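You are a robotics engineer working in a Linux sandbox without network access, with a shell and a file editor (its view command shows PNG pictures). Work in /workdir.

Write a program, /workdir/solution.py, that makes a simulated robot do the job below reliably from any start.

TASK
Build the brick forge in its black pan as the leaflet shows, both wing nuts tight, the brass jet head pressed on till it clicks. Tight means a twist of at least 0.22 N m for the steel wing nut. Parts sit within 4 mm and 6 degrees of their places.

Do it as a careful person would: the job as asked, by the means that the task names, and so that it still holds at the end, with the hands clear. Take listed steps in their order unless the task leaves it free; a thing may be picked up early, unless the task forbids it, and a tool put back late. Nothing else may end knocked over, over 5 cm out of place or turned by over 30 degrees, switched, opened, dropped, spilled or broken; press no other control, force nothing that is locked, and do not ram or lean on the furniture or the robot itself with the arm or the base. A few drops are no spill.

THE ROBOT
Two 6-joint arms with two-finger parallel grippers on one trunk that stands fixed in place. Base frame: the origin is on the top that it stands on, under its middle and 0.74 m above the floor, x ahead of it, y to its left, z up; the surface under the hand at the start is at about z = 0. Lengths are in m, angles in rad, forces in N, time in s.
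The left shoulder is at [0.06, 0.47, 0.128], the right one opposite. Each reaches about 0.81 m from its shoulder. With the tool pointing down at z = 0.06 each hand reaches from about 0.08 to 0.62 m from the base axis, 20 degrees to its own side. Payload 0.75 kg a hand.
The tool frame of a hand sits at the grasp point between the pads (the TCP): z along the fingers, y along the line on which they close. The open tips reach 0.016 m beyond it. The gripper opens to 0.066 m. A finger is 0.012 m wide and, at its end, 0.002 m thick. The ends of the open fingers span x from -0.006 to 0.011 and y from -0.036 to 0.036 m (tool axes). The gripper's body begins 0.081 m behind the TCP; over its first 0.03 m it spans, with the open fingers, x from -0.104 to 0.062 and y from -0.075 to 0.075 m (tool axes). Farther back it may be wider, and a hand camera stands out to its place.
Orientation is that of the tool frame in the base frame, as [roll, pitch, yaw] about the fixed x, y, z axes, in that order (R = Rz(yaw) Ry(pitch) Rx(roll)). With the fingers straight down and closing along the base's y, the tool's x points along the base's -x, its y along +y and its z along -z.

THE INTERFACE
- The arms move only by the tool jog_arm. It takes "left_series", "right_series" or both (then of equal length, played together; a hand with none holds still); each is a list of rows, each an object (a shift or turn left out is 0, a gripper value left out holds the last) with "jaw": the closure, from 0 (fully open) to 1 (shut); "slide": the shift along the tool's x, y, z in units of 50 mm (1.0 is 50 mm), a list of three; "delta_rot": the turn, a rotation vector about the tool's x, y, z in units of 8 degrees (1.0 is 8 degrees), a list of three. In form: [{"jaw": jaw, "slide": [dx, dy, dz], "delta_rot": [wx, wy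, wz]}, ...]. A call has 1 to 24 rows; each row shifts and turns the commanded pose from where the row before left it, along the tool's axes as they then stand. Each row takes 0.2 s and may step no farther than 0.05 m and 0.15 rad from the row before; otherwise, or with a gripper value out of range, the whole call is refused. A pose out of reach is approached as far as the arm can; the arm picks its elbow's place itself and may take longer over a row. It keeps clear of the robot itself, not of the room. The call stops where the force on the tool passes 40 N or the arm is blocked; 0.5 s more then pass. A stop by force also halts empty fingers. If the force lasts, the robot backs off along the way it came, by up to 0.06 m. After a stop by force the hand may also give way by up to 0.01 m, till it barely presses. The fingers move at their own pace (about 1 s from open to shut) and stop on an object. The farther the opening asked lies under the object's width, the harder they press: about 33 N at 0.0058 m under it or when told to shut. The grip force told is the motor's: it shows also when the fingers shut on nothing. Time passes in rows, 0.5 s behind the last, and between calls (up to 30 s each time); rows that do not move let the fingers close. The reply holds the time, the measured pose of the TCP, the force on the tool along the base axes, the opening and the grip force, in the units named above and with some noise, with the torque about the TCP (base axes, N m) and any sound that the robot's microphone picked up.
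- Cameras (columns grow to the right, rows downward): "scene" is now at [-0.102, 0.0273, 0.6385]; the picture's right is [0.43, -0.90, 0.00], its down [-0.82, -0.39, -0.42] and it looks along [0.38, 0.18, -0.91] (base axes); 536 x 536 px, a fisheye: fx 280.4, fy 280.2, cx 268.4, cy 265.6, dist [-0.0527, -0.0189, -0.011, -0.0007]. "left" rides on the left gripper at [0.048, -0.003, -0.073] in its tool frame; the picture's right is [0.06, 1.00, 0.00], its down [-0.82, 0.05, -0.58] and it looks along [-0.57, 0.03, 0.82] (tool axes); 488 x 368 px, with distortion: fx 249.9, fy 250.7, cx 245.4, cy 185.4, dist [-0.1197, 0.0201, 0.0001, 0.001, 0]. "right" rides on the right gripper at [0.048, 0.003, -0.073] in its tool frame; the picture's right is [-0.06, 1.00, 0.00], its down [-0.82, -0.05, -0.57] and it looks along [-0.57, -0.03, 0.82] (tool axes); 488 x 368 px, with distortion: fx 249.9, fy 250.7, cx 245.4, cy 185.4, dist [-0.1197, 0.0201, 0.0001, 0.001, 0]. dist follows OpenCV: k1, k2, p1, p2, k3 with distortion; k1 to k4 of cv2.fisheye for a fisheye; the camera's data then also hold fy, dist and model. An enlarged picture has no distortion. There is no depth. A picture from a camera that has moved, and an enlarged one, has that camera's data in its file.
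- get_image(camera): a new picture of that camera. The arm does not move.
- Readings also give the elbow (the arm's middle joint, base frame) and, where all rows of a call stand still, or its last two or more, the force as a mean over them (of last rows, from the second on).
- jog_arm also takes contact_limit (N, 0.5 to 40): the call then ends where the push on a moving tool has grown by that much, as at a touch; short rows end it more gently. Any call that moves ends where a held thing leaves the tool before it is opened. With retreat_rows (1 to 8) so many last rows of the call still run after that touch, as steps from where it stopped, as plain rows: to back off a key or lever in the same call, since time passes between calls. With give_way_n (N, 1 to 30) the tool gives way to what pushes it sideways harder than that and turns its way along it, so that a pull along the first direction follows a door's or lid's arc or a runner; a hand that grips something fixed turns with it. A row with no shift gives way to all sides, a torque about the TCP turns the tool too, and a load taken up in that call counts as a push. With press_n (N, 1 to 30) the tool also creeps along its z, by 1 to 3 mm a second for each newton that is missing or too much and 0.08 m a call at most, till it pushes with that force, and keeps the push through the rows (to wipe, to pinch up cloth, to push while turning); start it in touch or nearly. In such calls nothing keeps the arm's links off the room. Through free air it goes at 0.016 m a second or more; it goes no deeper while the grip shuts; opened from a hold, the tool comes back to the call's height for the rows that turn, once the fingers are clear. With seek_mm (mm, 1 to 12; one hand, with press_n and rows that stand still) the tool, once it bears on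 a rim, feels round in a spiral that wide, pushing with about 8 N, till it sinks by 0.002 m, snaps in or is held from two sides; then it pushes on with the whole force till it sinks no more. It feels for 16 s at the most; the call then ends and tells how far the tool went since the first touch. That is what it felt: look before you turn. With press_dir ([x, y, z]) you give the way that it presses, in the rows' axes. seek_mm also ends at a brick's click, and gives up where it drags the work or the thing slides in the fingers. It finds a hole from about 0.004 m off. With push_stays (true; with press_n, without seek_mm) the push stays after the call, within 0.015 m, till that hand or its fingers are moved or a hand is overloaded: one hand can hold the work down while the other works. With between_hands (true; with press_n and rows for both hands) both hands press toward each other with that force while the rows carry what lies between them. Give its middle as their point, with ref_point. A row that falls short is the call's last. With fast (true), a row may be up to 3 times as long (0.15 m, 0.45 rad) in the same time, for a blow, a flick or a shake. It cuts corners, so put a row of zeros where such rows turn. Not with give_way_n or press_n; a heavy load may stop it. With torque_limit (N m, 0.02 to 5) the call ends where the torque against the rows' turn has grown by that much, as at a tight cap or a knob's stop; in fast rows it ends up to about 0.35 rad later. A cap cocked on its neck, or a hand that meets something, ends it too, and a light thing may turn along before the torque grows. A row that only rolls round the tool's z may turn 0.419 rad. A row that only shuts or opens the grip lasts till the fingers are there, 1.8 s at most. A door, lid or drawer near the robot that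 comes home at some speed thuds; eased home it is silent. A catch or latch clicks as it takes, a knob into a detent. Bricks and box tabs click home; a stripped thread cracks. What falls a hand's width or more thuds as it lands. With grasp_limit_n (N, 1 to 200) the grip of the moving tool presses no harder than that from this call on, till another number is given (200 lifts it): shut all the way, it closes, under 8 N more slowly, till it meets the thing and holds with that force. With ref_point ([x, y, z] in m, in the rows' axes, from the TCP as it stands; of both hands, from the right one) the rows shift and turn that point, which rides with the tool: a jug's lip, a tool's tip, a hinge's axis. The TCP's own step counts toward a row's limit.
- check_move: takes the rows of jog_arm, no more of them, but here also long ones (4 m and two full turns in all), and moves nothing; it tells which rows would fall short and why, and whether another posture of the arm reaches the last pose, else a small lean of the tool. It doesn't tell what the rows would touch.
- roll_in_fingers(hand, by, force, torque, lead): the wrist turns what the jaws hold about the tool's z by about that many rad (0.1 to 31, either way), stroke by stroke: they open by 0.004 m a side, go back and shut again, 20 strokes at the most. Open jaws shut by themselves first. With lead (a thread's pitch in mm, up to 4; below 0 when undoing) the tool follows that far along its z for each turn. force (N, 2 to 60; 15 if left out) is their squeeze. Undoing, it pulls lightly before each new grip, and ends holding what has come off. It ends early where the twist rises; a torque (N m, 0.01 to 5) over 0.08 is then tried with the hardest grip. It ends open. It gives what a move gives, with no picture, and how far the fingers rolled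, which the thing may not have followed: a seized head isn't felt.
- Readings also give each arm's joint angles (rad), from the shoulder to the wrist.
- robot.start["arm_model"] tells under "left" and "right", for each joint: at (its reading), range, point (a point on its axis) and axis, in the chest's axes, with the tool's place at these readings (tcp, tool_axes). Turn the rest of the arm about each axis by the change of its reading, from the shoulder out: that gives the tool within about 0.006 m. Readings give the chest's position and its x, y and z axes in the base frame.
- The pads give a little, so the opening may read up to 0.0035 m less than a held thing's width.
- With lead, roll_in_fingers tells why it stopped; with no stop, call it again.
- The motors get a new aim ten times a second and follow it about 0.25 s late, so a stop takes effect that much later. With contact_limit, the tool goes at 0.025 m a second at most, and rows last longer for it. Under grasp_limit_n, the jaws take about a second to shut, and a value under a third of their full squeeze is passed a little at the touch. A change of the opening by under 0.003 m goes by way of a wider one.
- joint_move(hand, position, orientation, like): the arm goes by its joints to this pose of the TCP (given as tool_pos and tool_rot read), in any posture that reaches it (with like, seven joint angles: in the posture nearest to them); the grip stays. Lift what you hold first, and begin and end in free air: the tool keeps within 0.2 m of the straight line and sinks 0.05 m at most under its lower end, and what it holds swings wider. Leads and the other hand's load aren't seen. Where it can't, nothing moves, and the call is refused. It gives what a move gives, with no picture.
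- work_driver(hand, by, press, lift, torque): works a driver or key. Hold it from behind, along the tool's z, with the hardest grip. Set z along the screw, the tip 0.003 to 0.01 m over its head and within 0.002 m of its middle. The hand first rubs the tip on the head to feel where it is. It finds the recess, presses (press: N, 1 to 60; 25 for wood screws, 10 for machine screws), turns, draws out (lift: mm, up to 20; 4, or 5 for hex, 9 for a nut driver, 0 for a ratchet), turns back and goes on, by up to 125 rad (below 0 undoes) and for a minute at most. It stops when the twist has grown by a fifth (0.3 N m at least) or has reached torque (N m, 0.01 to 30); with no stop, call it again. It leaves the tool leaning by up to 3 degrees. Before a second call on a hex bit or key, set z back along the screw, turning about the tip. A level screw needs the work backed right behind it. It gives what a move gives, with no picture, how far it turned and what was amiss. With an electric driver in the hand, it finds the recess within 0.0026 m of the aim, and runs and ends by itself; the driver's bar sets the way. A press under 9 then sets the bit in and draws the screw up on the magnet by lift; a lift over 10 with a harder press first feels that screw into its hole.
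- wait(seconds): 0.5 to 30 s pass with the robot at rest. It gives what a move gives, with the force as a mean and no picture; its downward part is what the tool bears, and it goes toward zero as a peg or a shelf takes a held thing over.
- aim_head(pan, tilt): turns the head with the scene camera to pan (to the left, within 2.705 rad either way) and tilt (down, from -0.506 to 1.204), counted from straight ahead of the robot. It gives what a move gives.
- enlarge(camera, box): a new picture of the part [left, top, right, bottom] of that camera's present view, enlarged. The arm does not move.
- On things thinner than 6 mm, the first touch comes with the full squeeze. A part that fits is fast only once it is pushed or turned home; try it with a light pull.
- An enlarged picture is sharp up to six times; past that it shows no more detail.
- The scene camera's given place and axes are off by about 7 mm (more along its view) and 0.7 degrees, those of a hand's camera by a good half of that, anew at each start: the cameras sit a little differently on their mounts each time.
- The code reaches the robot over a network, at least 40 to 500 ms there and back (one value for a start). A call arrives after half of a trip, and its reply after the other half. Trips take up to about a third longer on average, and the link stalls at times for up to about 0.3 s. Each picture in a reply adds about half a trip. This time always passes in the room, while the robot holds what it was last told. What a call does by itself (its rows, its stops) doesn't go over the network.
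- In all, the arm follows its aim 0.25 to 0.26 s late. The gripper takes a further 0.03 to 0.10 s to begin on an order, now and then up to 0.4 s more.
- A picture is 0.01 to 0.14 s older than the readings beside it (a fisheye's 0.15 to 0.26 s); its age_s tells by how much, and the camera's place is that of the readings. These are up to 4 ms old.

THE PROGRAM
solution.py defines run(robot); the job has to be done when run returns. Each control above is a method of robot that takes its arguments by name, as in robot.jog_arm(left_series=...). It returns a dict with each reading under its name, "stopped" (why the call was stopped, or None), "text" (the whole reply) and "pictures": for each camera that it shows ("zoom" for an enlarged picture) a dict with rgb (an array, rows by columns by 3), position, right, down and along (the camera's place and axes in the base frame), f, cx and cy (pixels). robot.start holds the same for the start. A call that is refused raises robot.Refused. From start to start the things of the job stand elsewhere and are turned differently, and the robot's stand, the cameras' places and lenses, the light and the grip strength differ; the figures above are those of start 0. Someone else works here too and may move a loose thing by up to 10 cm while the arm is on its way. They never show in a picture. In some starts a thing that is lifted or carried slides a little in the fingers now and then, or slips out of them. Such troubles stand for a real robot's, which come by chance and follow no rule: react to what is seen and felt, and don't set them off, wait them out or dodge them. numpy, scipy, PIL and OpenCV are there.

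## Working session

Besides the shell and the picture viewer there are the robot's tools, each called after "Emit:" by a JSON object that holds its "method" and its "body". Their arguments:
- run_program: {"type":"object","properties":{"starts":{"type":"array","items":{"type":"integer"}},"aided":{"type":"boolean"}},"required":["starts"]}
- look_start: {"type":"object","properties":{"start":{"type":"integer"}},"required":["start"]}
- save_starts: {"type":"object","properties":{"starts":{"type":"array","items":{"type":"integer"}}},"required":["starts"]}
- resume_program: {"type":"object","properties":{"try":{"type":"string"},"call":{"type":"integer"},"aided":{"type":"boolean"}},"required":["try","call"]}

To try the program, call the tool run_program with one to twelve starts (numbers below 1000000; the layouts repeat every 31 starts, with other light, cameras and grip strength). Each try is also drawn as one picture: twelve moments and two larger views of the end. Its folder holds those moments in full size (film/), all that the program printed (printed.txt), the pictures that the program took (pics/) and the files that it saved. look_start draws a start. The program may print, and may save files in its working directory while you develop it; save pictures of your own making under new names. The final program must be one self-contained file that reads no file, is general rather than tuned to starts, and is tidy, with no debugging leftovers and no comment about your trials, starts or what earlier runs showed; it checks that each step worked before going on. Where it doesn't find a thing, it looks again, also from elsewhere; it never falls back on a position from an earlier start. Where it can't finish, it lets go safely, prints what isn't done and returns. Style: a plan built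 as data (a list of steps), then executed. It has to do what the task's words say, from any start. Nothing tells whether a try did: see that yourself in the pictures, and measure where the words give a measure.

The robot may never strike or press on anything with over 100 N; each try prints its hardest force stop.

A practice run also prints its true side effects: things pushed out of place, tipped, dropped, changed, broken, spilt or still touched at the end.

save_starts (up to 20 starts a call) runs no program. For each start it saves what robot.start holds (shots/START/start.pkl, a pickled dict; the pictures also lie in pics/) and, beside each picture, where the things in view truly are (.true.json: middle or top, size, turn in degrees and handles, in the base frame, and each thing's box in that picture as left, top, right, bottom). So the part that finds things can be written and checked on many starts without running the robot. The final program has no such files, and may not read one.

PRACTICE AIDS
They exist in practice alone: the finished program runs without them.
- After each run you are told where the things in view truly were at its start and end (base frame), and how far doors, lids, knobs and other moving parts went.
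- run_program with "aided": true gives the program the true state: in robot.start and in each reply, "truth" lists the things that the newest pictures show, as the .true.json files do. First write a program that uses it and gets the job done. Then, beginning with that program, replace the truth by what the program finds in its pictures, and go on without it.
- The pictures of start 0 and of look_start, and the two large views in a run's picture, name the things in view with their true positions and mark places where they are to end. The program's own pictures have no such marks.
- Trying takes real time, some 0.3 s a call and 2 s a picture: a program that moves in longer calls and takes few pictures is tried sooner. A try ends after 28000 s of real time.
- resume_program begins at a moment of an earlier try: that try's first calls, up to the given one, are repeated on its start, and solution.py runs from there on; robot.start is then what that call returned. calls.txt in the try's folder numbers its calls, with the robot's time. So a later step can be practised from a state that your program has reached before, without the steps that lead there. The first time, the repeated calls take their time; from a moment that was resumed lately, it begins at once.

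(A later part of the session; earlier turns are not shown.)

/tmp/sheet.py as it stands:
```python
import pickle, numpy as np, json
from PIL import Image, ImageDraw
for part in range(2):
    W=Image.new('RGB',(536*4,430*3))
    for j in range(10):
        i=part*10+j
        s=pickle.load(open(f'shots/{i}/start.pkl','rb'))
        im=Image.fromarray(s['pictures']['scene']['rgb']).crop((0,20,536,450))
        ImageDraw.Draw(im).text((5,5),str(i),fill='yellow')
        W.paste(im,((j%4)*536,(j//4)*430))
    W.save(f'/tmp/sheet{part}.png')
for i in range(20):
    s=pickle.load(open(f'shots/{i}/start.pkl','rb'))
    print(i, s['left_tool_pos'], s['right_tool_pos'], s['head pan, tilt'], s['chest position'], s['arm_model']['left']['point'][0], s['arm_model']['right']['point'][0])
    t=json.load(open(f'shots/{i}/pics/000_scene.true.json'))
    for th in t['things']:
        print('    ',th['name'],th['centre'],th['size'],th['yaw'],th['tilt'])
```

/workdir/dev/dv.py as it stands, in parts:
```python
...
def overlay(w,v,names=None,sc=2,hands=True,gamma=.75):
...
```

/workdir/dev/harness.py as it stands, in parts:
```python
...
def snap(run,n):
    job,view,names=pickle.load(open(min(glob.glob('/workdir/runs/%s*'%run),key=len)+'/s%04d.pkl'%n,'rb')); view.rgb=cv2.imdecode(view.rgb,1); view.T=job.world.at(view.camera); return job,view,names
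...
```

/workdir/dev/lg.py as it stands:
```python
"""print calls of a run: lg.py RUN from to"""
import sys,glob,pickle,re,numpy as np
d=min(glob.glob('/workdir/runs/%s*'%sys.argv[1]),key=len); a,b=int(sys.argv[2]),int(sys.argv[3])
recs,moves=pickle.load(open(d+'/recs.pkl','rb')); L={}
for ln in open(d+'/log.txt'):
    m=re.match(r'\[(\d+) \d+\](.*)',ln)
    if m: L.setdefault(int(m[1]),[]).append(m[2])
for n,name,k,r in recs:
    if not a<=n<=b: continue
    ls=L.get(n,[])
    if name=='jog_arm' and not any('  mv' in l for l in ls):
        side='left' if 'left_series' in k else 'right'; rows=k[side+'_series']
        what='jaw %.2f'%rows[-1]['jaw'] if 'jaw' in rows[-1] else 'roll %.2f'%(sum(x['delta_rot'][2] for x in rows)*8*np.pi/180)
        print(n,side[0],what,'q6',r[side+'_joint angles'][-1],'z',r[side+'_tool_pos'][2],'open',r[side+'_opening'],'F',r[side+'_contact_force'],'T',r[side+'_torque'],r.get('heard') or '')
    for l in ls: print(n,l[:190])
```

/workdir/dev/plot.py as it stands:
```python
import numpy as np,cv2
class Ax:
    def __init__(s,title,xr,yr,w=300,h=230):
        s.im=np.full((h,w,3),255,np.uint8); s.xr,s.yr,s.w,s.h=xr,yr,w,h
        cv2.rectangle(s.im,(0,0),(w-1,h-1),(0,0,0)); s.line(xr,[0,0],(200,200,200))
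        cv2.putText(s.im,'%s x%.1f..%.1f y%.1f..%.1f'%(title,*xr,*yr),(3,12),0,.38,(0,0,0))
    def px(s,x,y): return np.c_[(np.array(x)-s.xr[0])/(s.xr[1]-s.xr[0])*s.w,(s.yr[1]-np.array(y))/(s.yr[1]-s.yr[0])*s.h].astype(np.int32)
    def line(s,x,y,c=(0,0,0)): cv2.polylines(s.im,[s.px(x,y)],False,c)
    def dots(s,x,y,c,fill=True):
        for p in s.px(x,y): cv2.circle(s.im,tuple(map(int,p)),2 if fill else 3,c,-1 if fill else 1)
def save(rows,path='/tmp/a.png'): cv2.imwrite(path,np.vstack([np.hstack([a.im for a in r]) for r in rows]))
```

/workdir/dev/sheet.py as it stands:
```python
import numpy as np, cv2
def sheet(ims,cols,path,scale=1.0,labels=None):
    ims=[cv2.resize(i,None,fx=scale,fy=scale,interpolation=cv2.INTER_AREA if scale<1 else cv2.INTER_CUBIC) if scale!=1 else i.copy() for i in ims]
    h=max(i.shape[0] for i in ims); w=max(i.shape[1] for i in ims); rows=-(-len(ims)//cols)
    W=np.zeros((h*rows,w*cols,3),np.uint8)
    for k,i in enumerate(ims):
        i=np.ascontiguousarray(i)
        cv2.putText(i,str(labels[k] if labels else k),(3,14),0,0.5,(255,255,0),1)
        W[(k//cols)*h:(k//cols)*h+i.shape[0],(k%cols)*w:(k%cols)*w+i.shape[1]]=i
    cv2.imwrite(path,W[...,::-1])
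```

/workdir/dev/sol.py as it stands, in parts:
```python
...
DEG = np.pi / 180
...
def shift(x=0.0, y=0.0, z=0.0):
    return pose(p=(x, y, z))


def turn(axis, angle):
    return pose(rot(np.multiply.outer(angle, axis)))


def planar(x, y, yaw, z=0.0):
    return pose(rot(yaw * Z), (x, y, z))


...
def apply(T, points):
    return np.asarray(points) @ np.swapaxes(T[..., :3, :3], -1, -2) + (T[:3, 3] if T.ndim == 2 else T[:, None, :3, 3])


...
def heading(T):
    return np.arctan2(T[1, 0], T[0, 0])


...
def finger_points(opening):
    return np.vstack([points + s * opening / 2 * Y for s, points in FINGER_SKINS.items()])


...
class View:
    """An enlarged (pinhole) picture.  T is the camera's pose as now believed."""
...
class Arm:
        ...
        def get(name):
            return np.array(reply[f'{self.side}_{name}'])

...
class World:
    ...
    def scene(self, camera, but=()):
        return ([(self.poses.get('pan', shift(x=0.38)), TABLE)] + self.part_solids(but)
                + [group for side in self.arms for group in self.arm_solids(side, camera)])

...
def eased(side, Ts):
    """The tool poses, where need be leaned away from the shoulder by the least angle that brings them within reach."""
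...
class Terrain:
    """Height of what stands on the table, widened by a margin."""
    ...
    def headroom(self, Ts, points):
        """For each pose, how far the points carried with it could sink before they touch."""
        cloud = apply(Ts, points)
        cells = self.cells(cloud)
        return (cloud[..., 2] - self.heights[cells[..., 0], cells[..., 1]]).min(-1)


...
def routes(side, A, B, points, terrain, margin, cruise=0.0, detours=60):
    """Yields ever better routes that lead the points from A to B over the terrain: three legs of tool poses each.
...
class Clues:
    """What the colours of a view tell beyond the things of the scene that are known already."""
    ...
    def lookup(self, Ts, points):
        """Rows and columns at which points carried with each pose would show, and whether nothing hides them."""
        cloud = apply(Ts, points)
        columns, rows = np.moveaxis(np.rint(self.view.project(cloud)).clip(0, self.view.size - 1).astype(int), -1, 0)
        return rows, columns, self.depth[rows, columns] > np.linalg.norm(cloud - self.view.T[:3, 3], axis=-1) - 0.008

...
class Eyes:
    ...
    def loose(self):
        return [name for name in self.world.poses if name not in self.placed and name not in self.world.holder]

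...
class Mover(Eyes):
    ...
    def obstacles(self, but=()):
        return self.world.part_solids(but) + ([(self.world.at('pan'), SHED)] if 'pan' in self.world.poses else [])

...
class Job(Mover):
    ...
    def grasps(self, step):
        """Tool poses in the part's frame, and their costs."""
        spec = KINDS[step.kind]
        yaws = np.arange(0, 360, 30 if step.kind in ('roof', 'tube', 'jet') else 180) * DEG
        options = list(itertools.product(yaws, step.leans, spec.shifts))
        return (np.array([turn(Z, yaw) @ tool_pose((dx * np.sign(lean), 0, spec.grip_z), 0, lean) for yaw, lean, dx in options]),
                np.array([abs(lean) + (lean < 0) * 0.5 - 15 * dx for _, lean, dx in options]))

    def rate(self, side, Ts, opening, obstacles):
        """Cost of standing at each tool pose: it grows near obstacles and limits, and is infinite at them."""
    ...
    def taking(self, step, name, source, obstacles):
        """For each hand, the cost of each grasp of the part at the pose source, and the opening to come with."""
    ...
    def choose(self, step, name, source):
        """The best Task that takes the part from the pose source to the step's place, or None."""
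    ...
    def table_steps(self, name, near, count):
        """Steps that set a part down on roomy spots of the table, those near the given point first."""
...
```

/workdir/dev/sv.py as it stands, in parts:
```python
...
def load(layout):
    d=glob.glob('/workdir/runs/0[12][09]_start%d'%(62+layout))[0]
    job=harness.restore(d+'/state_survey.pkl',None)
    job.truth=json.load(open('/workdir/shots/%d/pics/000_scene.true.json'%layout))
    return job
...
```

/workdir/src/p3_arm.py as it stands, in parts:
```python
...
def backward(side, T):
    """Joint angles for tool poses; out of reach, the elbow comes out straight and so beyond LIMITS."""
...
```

View /tmp/a.png

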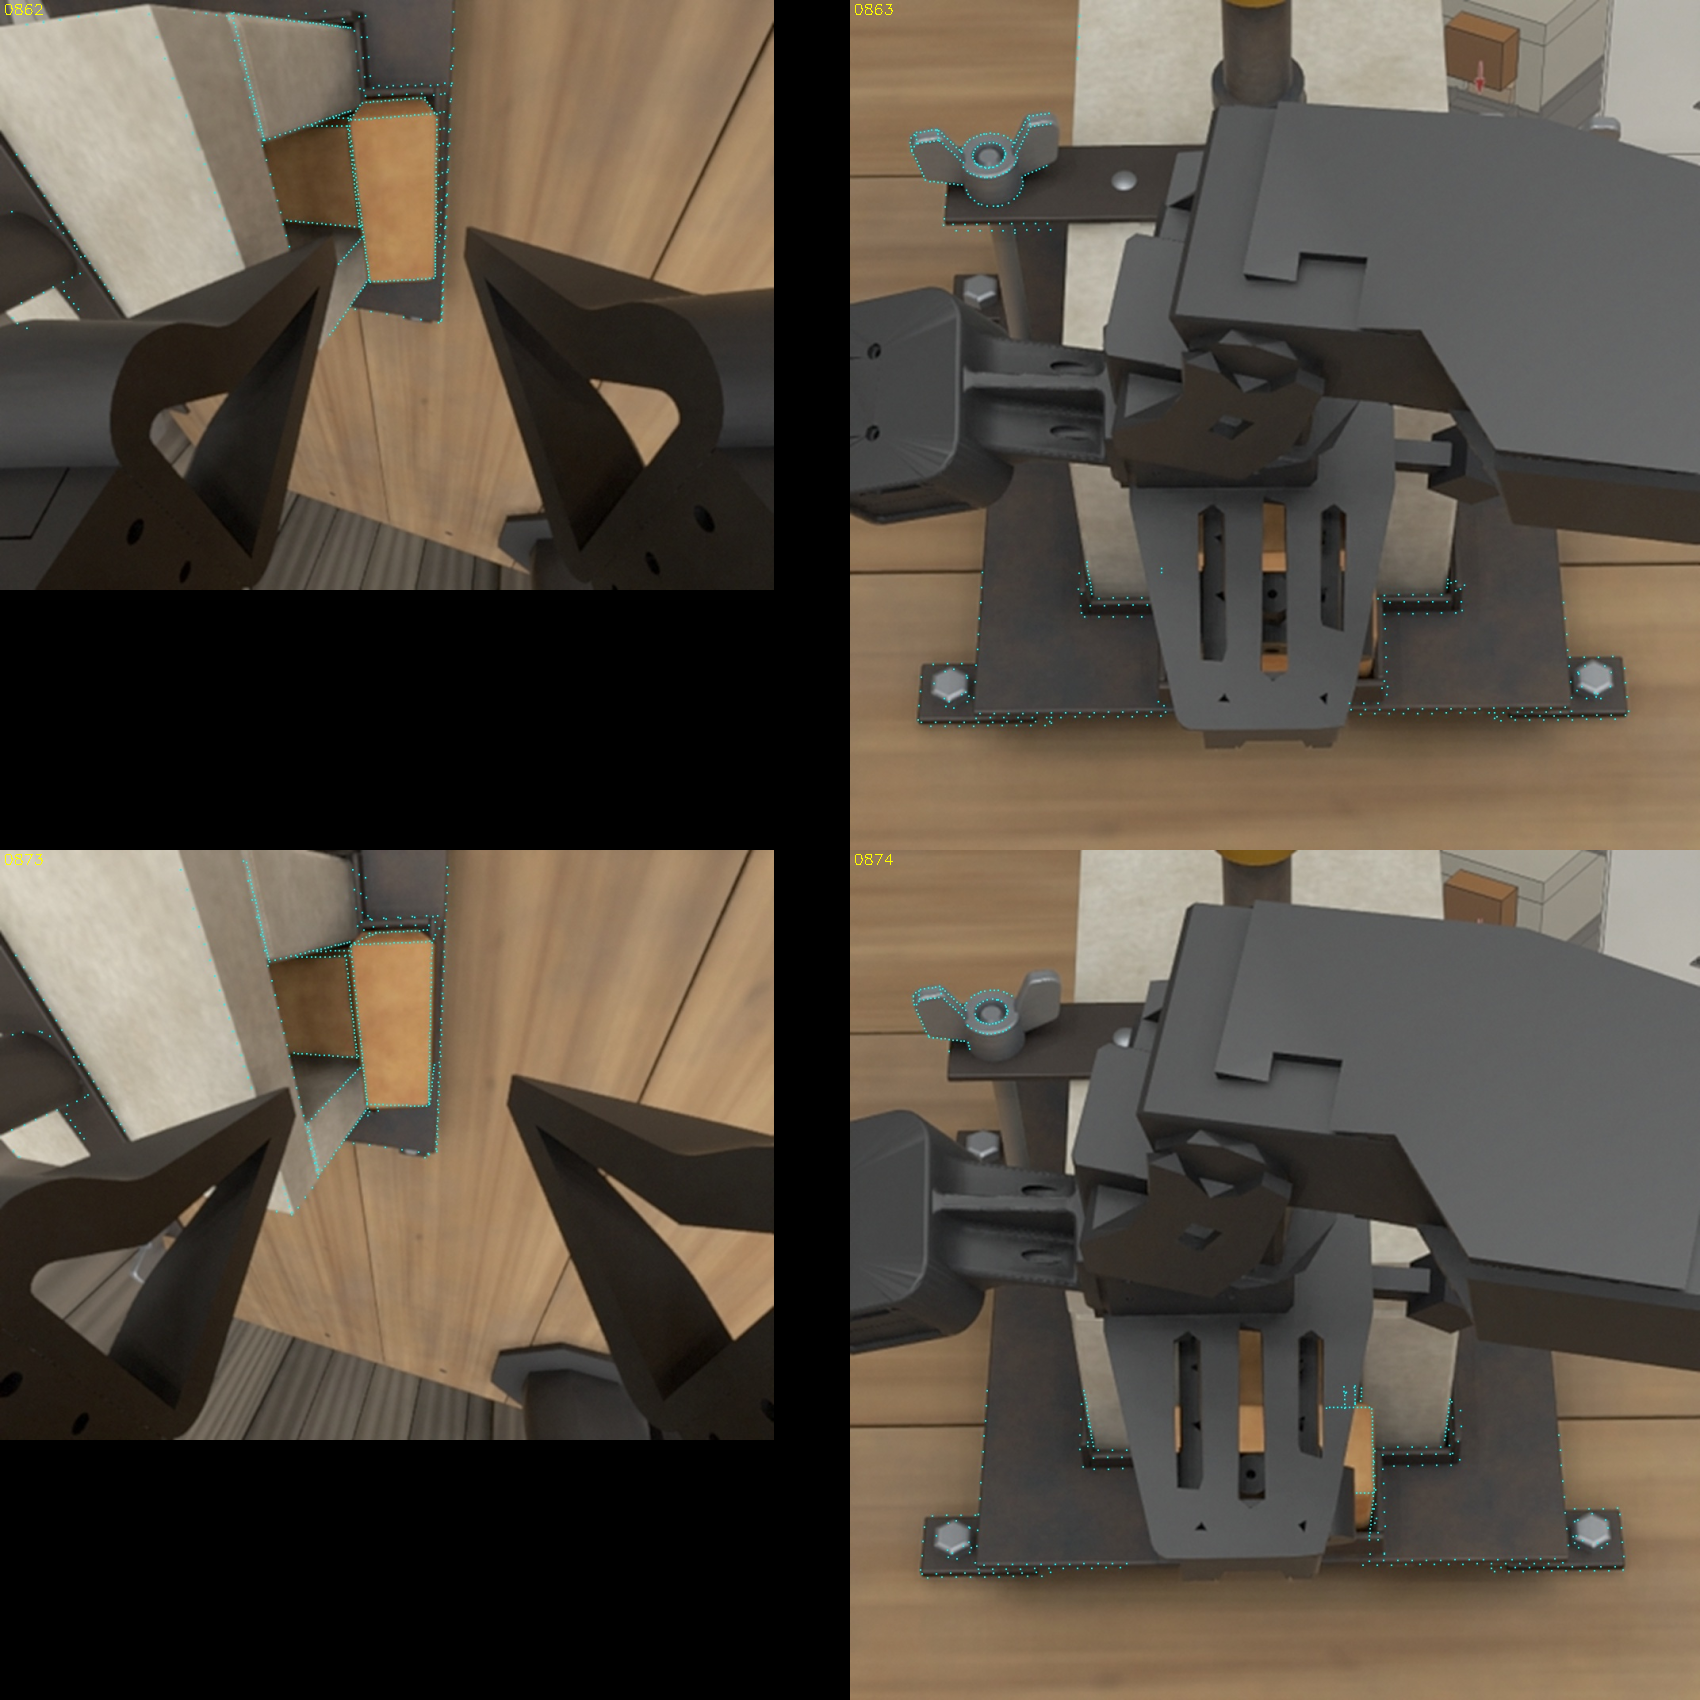

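```bash
cd /workdir/dev && export OMP_NUM_THREADS=1 OPENBLAS_NUM_THREADS=1; cat > t21.py <<'E'
from harness import *
import sys
def state(run,tag): return pickle.load(open('/workdir/runs/%s/state_%s.pkl'%(run,tag),'rb'))[0]
if __name__=='__main__':
  for run,tag in (('026_start13',8),('026_start14',6)):
    job=state(run,tag); w=job.world; step=PLAN[tag]
    print(run,{n:(w.at(n)[:3,3].round(3).tolist(),round(heading(w.at(n))/DEG)) for n in job.loose()})
    for n in job.loose():
        if PARTS[n]=='nut':
            t=time.time(); print(n,{s:np.sort(c)[:3] for s,(c,o) in job.taking(step,n,w.at(n),job.obstacles([n])).items()},'access',{s:np.sort(c)[:3] for s,(c,o) in job.taking(Step('',None,'nut'),n,w.at(n),job.obstacles([n])).items()})
            print('  choose',job.choose(step,n,w.at(n)),time.time()-t)
            for st in job.table_steps(n,np.array([.2,.1]),3):
                T=w.at('pan')@st.place; a=job.choose(st,n,w.at(n)); b=job.choose(step,n,T); print('  ',T[:2,3],a and (a.side,a.cost),b and (b.side,b.cost),time.time()-t)
E
python3 t21.py; ls /workdir/runs/026_start15/pics | sed -n 1,3p; python3 lg.py 026_start15 716 724 | cut -c1-200
```

```text
026_start13 {'leaflet': ([0.612, -0.218, -0.0], -4), 'door': ([0.161, -0.338, -0.0], 97), 'jet head': ([0.225, -0.038, -0.0], 0), 'tube': ([0.12, -0.153, -0.0], 0), 'second nut': ([0.214, 0.133, -0.0], 0)}
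second nut {'left': array([ 0., inf]), 'right': array([inf, inf])} access {'left': array([0.  , 0.47, 0.59]), 'right': array([inf, inf, inf])}
  choose None 0.40460753440856934
   [0.2  0.09] ('left', np.float64(0.0)) None 1.018019676208496
   [0.2  0.09] ('left', np.float64(0.0)) None 1.5923762321472168
   [0.17 0.09] ('left', np.float64(0.0)) None 2.1976277828216553
026_start14 {'leaflet': ([0.622, -0.261, -0.0], 2), 'door': ([0.189, -0.2, -0.0], 17), 'jet head': ([0.111, -0.025, 0.001], 44), 'tube': ([0.226, -0.408, 0.006], 1), 'first nut': ([0.163, 0.08, 0.0], 69), 'second nut': ([0.617, 0.224, 0.0], 9)}
first nut {'left': array([0.  , 0.01]), 'right': array([0.  , 0.46])} access {'left': array([0.  , 0.01, 0.17]), 'right': array([0.  , 0.17, 0.35])}
  choose None 3.715369462966919
   [0.2  0.09] ('left', np.float64(0.0)) None 8.144283056259155
   [0.2  0.09] ('left', np.float64(0.0)) None 12.134713649749756
   [0.2  0.09] ('left', np.float64(0.0)) None 16.200254201889038
second nut {'left': array([inf, inf]), 'right': array([inf, inf])} access {'left': array([0.35, 0.46, 0.47]), 'right': array([inf, inf, inf])}
  choose None 0.14948463439941406
   [0.23 0.12] ('left', np.float64(0.3490658503988659)) None 4.196856737136841
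   [0.2  0.15] ('left', np.float64(0.3490658503988659)) None 7.5404744148254395
   [0.23 0.15] ('left', np.float64(0.3490658503988659)) None 10.498870134353638
000_left.json
000_left.png
000_right.json
716    mv right 7 err [0.0, -0.5, 2.3, -0.2, 0.0, -0.1] F [1.6, 0.7, -2.1] 
716  CHECKPOINT 15
716  OFFSET jet head [1.3, 0.9, -1.2] [1.0, -1.1, 0.0] {'second nut': np.float64(37.708821991700646), 'first nut': np.float64(39.69648086036369)}
716  STEP lean the door into its slot
716  PICK door right cost 0.9 lean -0 open 0.052 at [0.171, -0.196, -0.0] -3
717 r jaw 0.21 q6 0.614 z 0.2919 open 0.0523 F [-0.7, -3.5, -2.9] T [0.08, 0.05, 0.01] 
718    mv right 2 err [0.5, 1.5, -1.5, -0.1, 0.2, -0.0] F [-3.4, -6.2, -4.1] 
719    mv right 7 err [-1.3, -0.2, 0.3, -0.1, 0.3, -0.1] F [0.7, 3.6, -0.4] 
720    mv right 3 err [1.2, 0.4, -0.1, -0.2, -0.2, -0.0] F [0.7, 0.5, 1.5] 
721  look right | pan 0.74/19  | door 0.89/136 [0.2, 0.3, -1.6, 0.1, 0.1, 0.8]  TRUE d[0, 3, -1] tilt 0/0
722  look scene | pan 0.78/31  | door 0.87/148   TRUE d[0, 2, -1] tilt 0/0
723  PRINT lean the door into its slot: the leaflet has been moved
```

```bash
cd /workdir/dev && export OMP_NUM_THREADS=1 OPENBLAS_NUM_THREADS=1; cat > t22.py <<'E'
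from t21 import *
for run,tag,n,src in (('026_start13',8,'second nut',planar(.2,0.0,.5)),('026_start14',6,'first nut',None)):
    job=state(run,tag); w=job.world; step=PLAN[tag]; source=w.at(n) if src is None else src
    print(run,w.at('pan')[:3,3].round(3)); obstacles=job.obstacles([n]); tools=job.grasps(step)[0]; base=w.at('pan')
    for side,(costs,op) in job.taking(step,n,source,obstacles).items():
        for i in range(2):
            place=step.place@turn(Z,np.pi*i); there,before=base@place@tools,base@step.lead@place@tools
            r=[job.rate(side,Ts,.0266,obstacles) for Ts in (there,before,eased(side,there@shift(z=-.04)))]
            print(side,i,costs,r,backward(side,before)[:,2])
            for j in range(2):
              if np.isfinite(costs[j]+np.max(r,0)[j]):
                terrain=Terrain(obstacles,.008); pts=np.vstack([finger_points(.0186),PALM_SKIN,apply(inv(tools[j]),SKINS['nut'])])
                print('   route',any(routes(side,source@tools[j],before[j],pts,terrain,.01)),terrain.headroom(before[j][None],pts),backward(side,before[j]),any(routes(side,PARKED[side],eased(side,source@tools[j]@shift(z=-HOVER)),np.vstack([finger_points(op[j]),PALM_SKIN]),terrain,.01)))
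E
python3 t22.py
```

```text
026_start13 [0.39 0.05 0.  ]
left 0 [inf inf] [array([inf, inf]), array([inf, inf]), array([inf, inf])] [0.2 0.2]
left 1 [inf inf] [array([inf, inf]), array([inf, inf]), array([inf, inf])] [0.2 0.2]
right 0 [inf inf] [array([0.65, 0.65]), array([inf, inf]), array([0.77, 0.77])] [0.44 0.44]
right 1 [inf inf] [array([0.65, 0.65]), array([inf, inf]), array([0.77, 0.77])] [0.44 0.44]
026_start14 [ 0.39 -0.05  0.  ]
left 0 [0.01 0.  ] [array([0.61, 0.61]), array([0.87, 0.87]), array([0.74, 0.74])] [0.46 0.46]
   route False [0.01] [-0.92  0.81  0.46  0.    1.87 -0.91] True
   route False [0.01] [-0.92  0.81  0.46  0.    1.87  2.23] True
left 1 [0.01 0.  ] [array([0.61, 0.61]), array([0.87, 0.87]), array([0.74, 0.74])] [0.46 0.46]
   route False [0.01] [-0.92  0.81  0.46  0.    1.87  2.23] True
   route False [0.01] [-0.92  0.81  0.46  0.    1.87 -0.91] True
right 0 [0.   0.46] [array([inf, inf]), array([inf, inf]), array([inf, inf])] [0.2 0.2]
right 1 [0.   0.46] [array([inf, inf]), array([inf, inf]), array([inf, inf])] [0.2 0.2]
```

```bash
cd /workdir/dev && export OMP_NUM_THREADS=1 OPENBLAS_NUM_THREADS=1; python3 lg.py 026_start15 723 737 | cut -c1-200; ls /workdir/runs/026_start15/pics | tail -5; grep -n "^72[2-9]" /workdir/runs/026_start15/calls.txt | cut -c1-200; cat > t23.py <<'E'
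from t21 import *
job=state('026_start15',15); print(job.world.at('leaflet')[:3,3],heading(job.world.at('leaflet'))/DEG)
recs,moves=pickle.load(open('/workdir/runs/026_start15/recs.pkl','rb'))
for n,name,k,r in recs:
    if 722<=n<=730:
        print(n,name,k if name=='enlarge' else '',[(t['centre'],t['yaw']) for t in r.get('truth') or [] if t['name']=='leaflet'])
E
python3 t23.py
```

```text
723  PRINT lean the door into its slot: the leaflet has been moved
726 r jaw 0.09 q6 1.297 z 0.1207 open 0.0604 F [0.3, -0.6, -1.3] T [-0.1, 0.07, 0.0] 
727    mv right 6 err [-0.8, -0.7, 0.7, 0.7, -0.3, -0.5] F [0.1, 1.4, -2.6] 
728    mv right 1 err [-1.0, -0.4, 0.2, -0.1, 0.2, 0.3] F [-0.3, 0.3, -3.1] 
729    mv right 18 err [-1.5, -0.6, 1.6, 0.1, 0.0, -0.1] F [-1.7, 0.6, -2.8] 
730  PICK door right cost 0.9 lean -0 open 0.052 at [0.17, -0.197, -0.0] -2
731 r jaw 0.21 q6 0.073 z 0.3178 open 0.0521 F [-1.9, 0.8, -2.7] T [-0.02, -0.1, -0.03] 
732 r roll -2.17 q6 -1.176 z 0.1679 open 0.0521 F [-1.6, -1.2, -1.7] T [-0.05, 0.08, 0.04] 
733    mv right 19 err [-0.8, -0.2, 0.7, -0.1, 0.1, -0.1] F [-0.5, -3.4, -1.9] 
734    mv right 3 err [-0.2, -0.0, -1.1, -0.0, 0.2, 0.1] F [-0.4, -0.9, 2.0] 
735  look right | door 0.93/136 [-0.3, 0.4, -1.3, -0.0, -0.2, 0.1]  TRUE d[0, 3, -1] tilt 0/0
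736  look scene | pan 0.79/31  | door 0.87/148   TRUE d[0, 2, -1] tilt 0/0
737  PRINT lean the door into its slot: the leaflet has been moved
847_zoom.png
848_zoom.json
848_zoom.png
857_zoom.json
857_zoom.png
722:722 1077.3 s enlarge
723:723 1078.2 s enlarge
724:724 1079.5 s wait
725:725 1080.6 s wait
726:726 1081.8 s jog_arm
727:727 1083.6 s jog_arm
728:728 1084.5 s jog_arm
729:729 1088.8 s jog_arm
[ 0.62 -0.21 -0.  ] 0.6054978155249028
722 enlarge {'camera': 'scene', 'box': [300, 237, 390, 327]} [([0.621, -0.215, 0.133], -89.0)]
723 enlarge {'camera': 'scene', 'box': [260, 68, 403, 211]} [([0.621, -0.215, 0.133], -89.0)]
724 wait  [([0.621, -0.215, 0.133], -89.0)]
725 wait  [([0.621, -0.215, 0.133], -89.0)]
726 jog_arm  [([0.621, -0.215, 0.133], -89.0)]
727 jog_arm  []
728 jog_arm  []
729 jog_arm  []
730 enlarge {'camera': 'scene', 'box': [221, 84, 442, 305]} []
```

```bash
cd /workdir/dev && export OMP_NUM_THREADS=1 OPENBLAS_NUM_THREADS=1; ls /workdir/runs/026_start15/pics | grep -E "^7[678]" | head -40; python3 - <<'E'
import json,glob
for f in sorted(glob.glob('/workdir/runs/026_start15/pics/7*_zoom.json')):
    d=json.load(open(f)); print(f[-14:],{k:d[k] for k in d if k in('time_s','box','f','width')},end='; ')
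E
```

```text
773_zoom.json
773_zoom.png
774_zoom.json
774_zoom.png
775_zoom.json
775_zoom.png
782_zoom.json
782_zoom.png
787_zoom.json
787_zoom.png
788_zoom.json
788_zoom.png
789_zoom.json
789_zoom.png
/703_zoom.json {'f': 208.9}; /704_zoom.json {'f': 1148.9}; /709_zoom.json {'f': 208.9}; /710_zoom.json {'f': 938.4}; /714_zoom.json {'f': 208.9}; /715_zoom.json {'f': 947.8}; /728_zoom.json {'f': 208.9}; /729_zoom.json {'f': 1181.5}; /735_zoom.json {'f': 208.9}; /736_zoom.json {'f': 1343.3}; /737_zoom.json {'f': 437.8}; /739_zoom.json {'f': 208.9}; /741_zoom.json {'f': 208.9}; /745_zoom.json {'f': 208.9}; /746_zoom.json {'f': 1339.9}; /751_zoom.json {'f': 208.9}; /752_zoom.json {'f': 911.3}; /756_zoom.json {'f': 208.9}; /757_zoom.json {'f': 956.6}; /773_zoom.json {'f': 208.9}; /774_zoom.json {'f': 1464.5}; /775_zoom.json {'f': 618.1}; /782_zoom.json {'f': 437.8}; /787_zoom.json {'f': 208.9}; /788_zoom.json {'f': 1464.5}; /789_zoom.json {'f': 618.1}; /798_zoom.json {'f': 437.8}; 
```

```bash
cd /workdir/dev && export OMP_NUM_THREADS=1 OPENBLAS_NUM_THREADS=1; cat > t23.py <<'E'
from t21 import *
job,view,names=snap('026_start15',722); w=job.world
d=json.load(open('/workdir/runs/026_start15/pics/775_zoom.json')); d['rgb']=cv2.imread('/workdir/runs/026_start15/pics/775_zoom.png')[...,::-1].copy()
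v=View('scene',d); v.T=w.at('scene'); c=Clues(v,w.scene('scene',['leaflet']))
rows,cols,shown=c.lookup(w.at('leaflet'),SAMPLES['leaflet'][0]); b=c.bare[rows,cols]&shown; print(b.mean())
im=overlay(w,v,['leaflet'],hands=False); 
for r_,c_,x in zip(rows,cols,b): cv2.circle(im,(int(c_*2),int(r_*2)),3,(255,0,0) if x else (0,255,0),-1)
cv2.imwrite('/tmp/a.png',np.hstack([im,cv2.resize(np.repeat(c.bare[...,None],3,2).astype(np.uint8)*255,None,fx=2,fy=2)])[...,::-1])
E
python3 t23.py
```

```text
0.375
```

View /tmp/a.png

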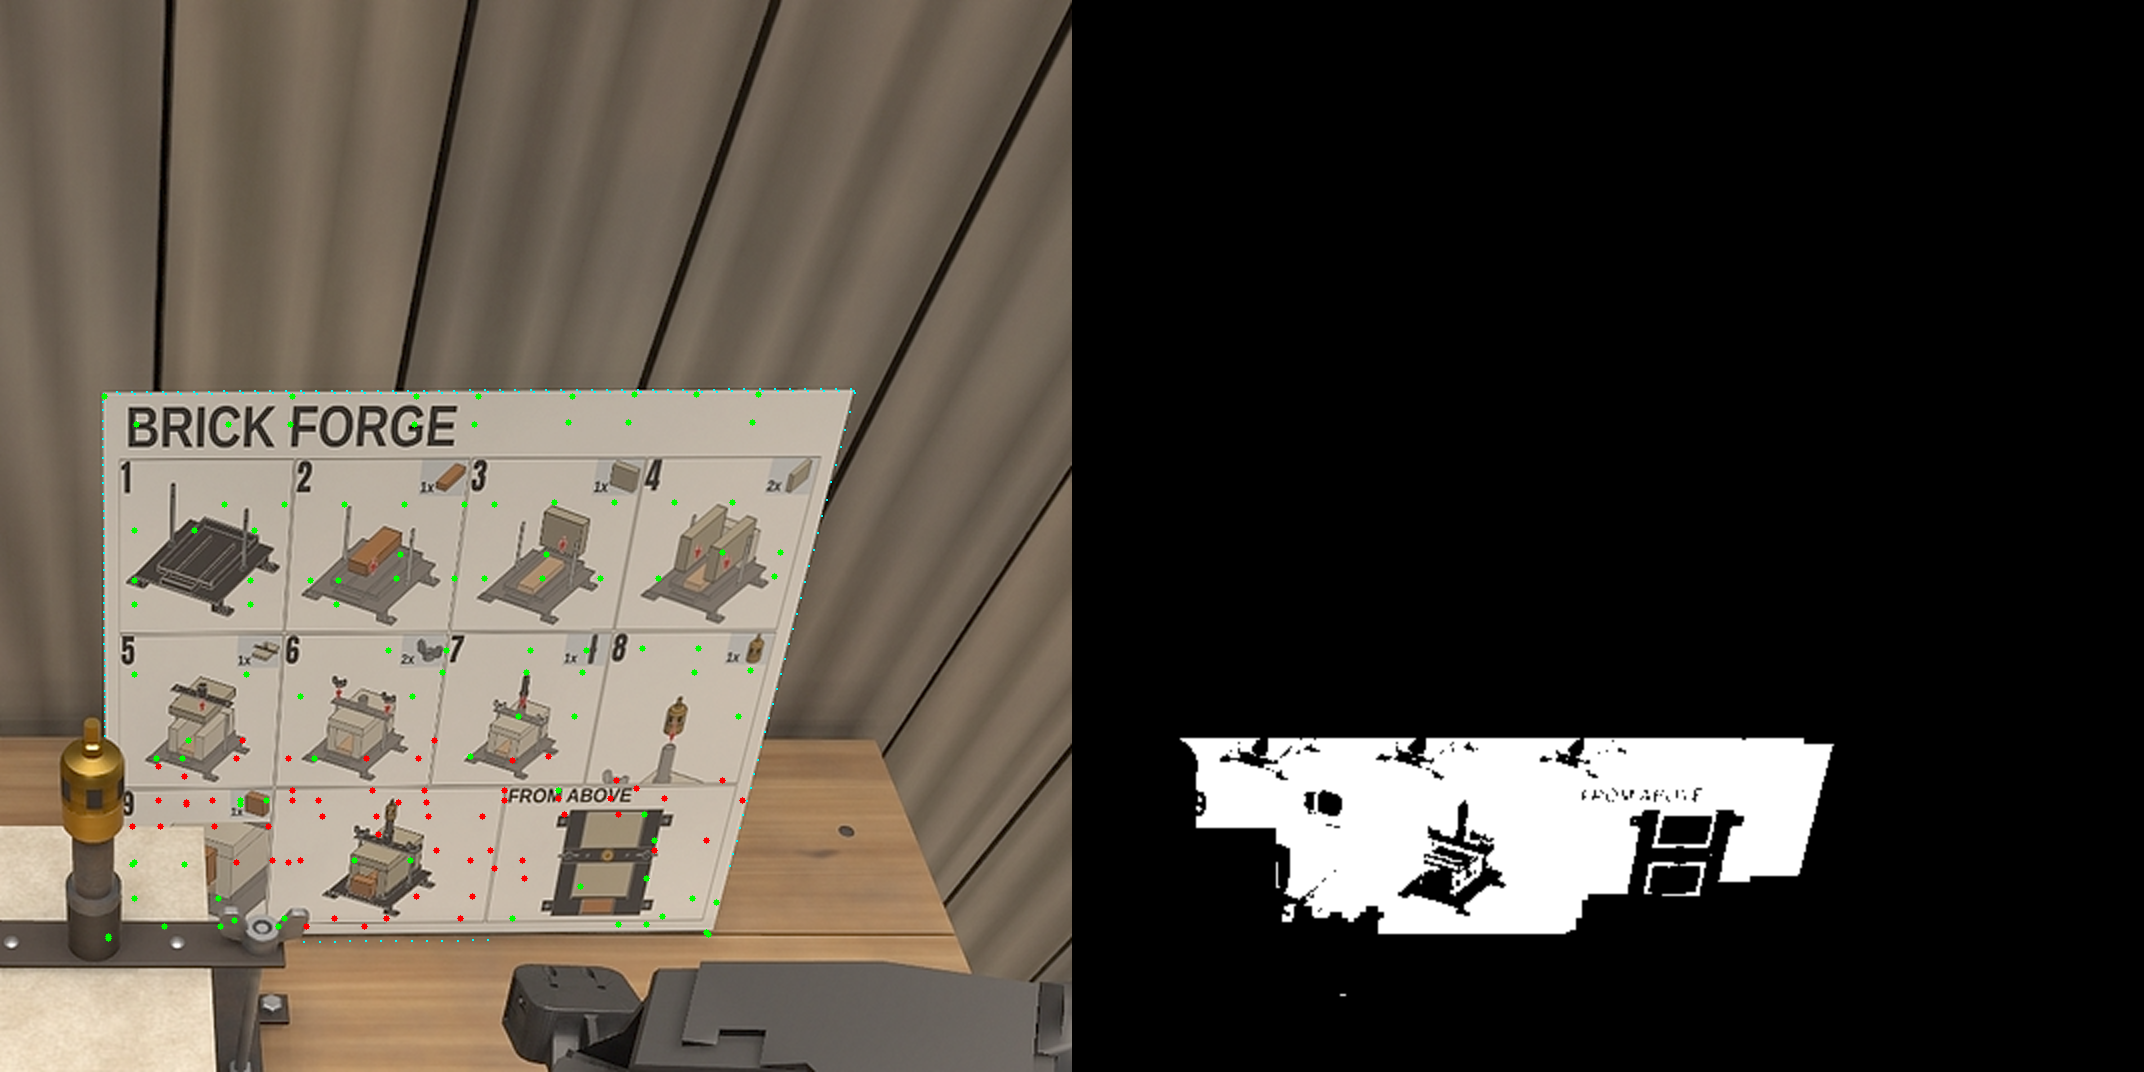

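```bash
cd /workdir/dev && export OMP_NUM_THREADS=1 OPENBLAS_NUM_THREADS=1; cat > lim2.py <<'E'
from dv import *
from plot import *
kinds=['tile','back wall',' wall','roof']
M=dict(zip(kinds,[.39,.3,.35,.6]))
rows=pickle.load(open('/tmp/mass.pkl','rb')); axs=[]
for kk in kinds+[None]:
    ax=Ax(str(kk),(5,13),(-1,8),530,400); axs.append(ax)
    for x in range(6,13): ax.line([x,x],[-1,8],(225,225,225))
    for y in range(1,8): ax.line([5,13],[y,y],(225,225,225))
    for run,s,k,tau,g0,g1,way,mv,lag in rows:
        if k!=kk: continue
        g=g0[1]+M.get(k,0)*g1[1]
        if way[1]<0: ax.dots([g],[-lag[1]/DEG],(0,150,0) if mv[1]<-.4*DEG else (0,0,255),s=='left')
        elif mv[1]>.3*DEG: ax.dots([g],[-lag[1]/DEG],(255,0,0),s=='left')
    g=np.array([5,13]); ax.line(g,.25*g+.12,(0,0,0)); ax.line(g,.07*g-.12,(0,0,0))
save([axs[:3],axs[3:]+axs[:1]])
E
python3 lim2.py
```

```text
(no output)
```

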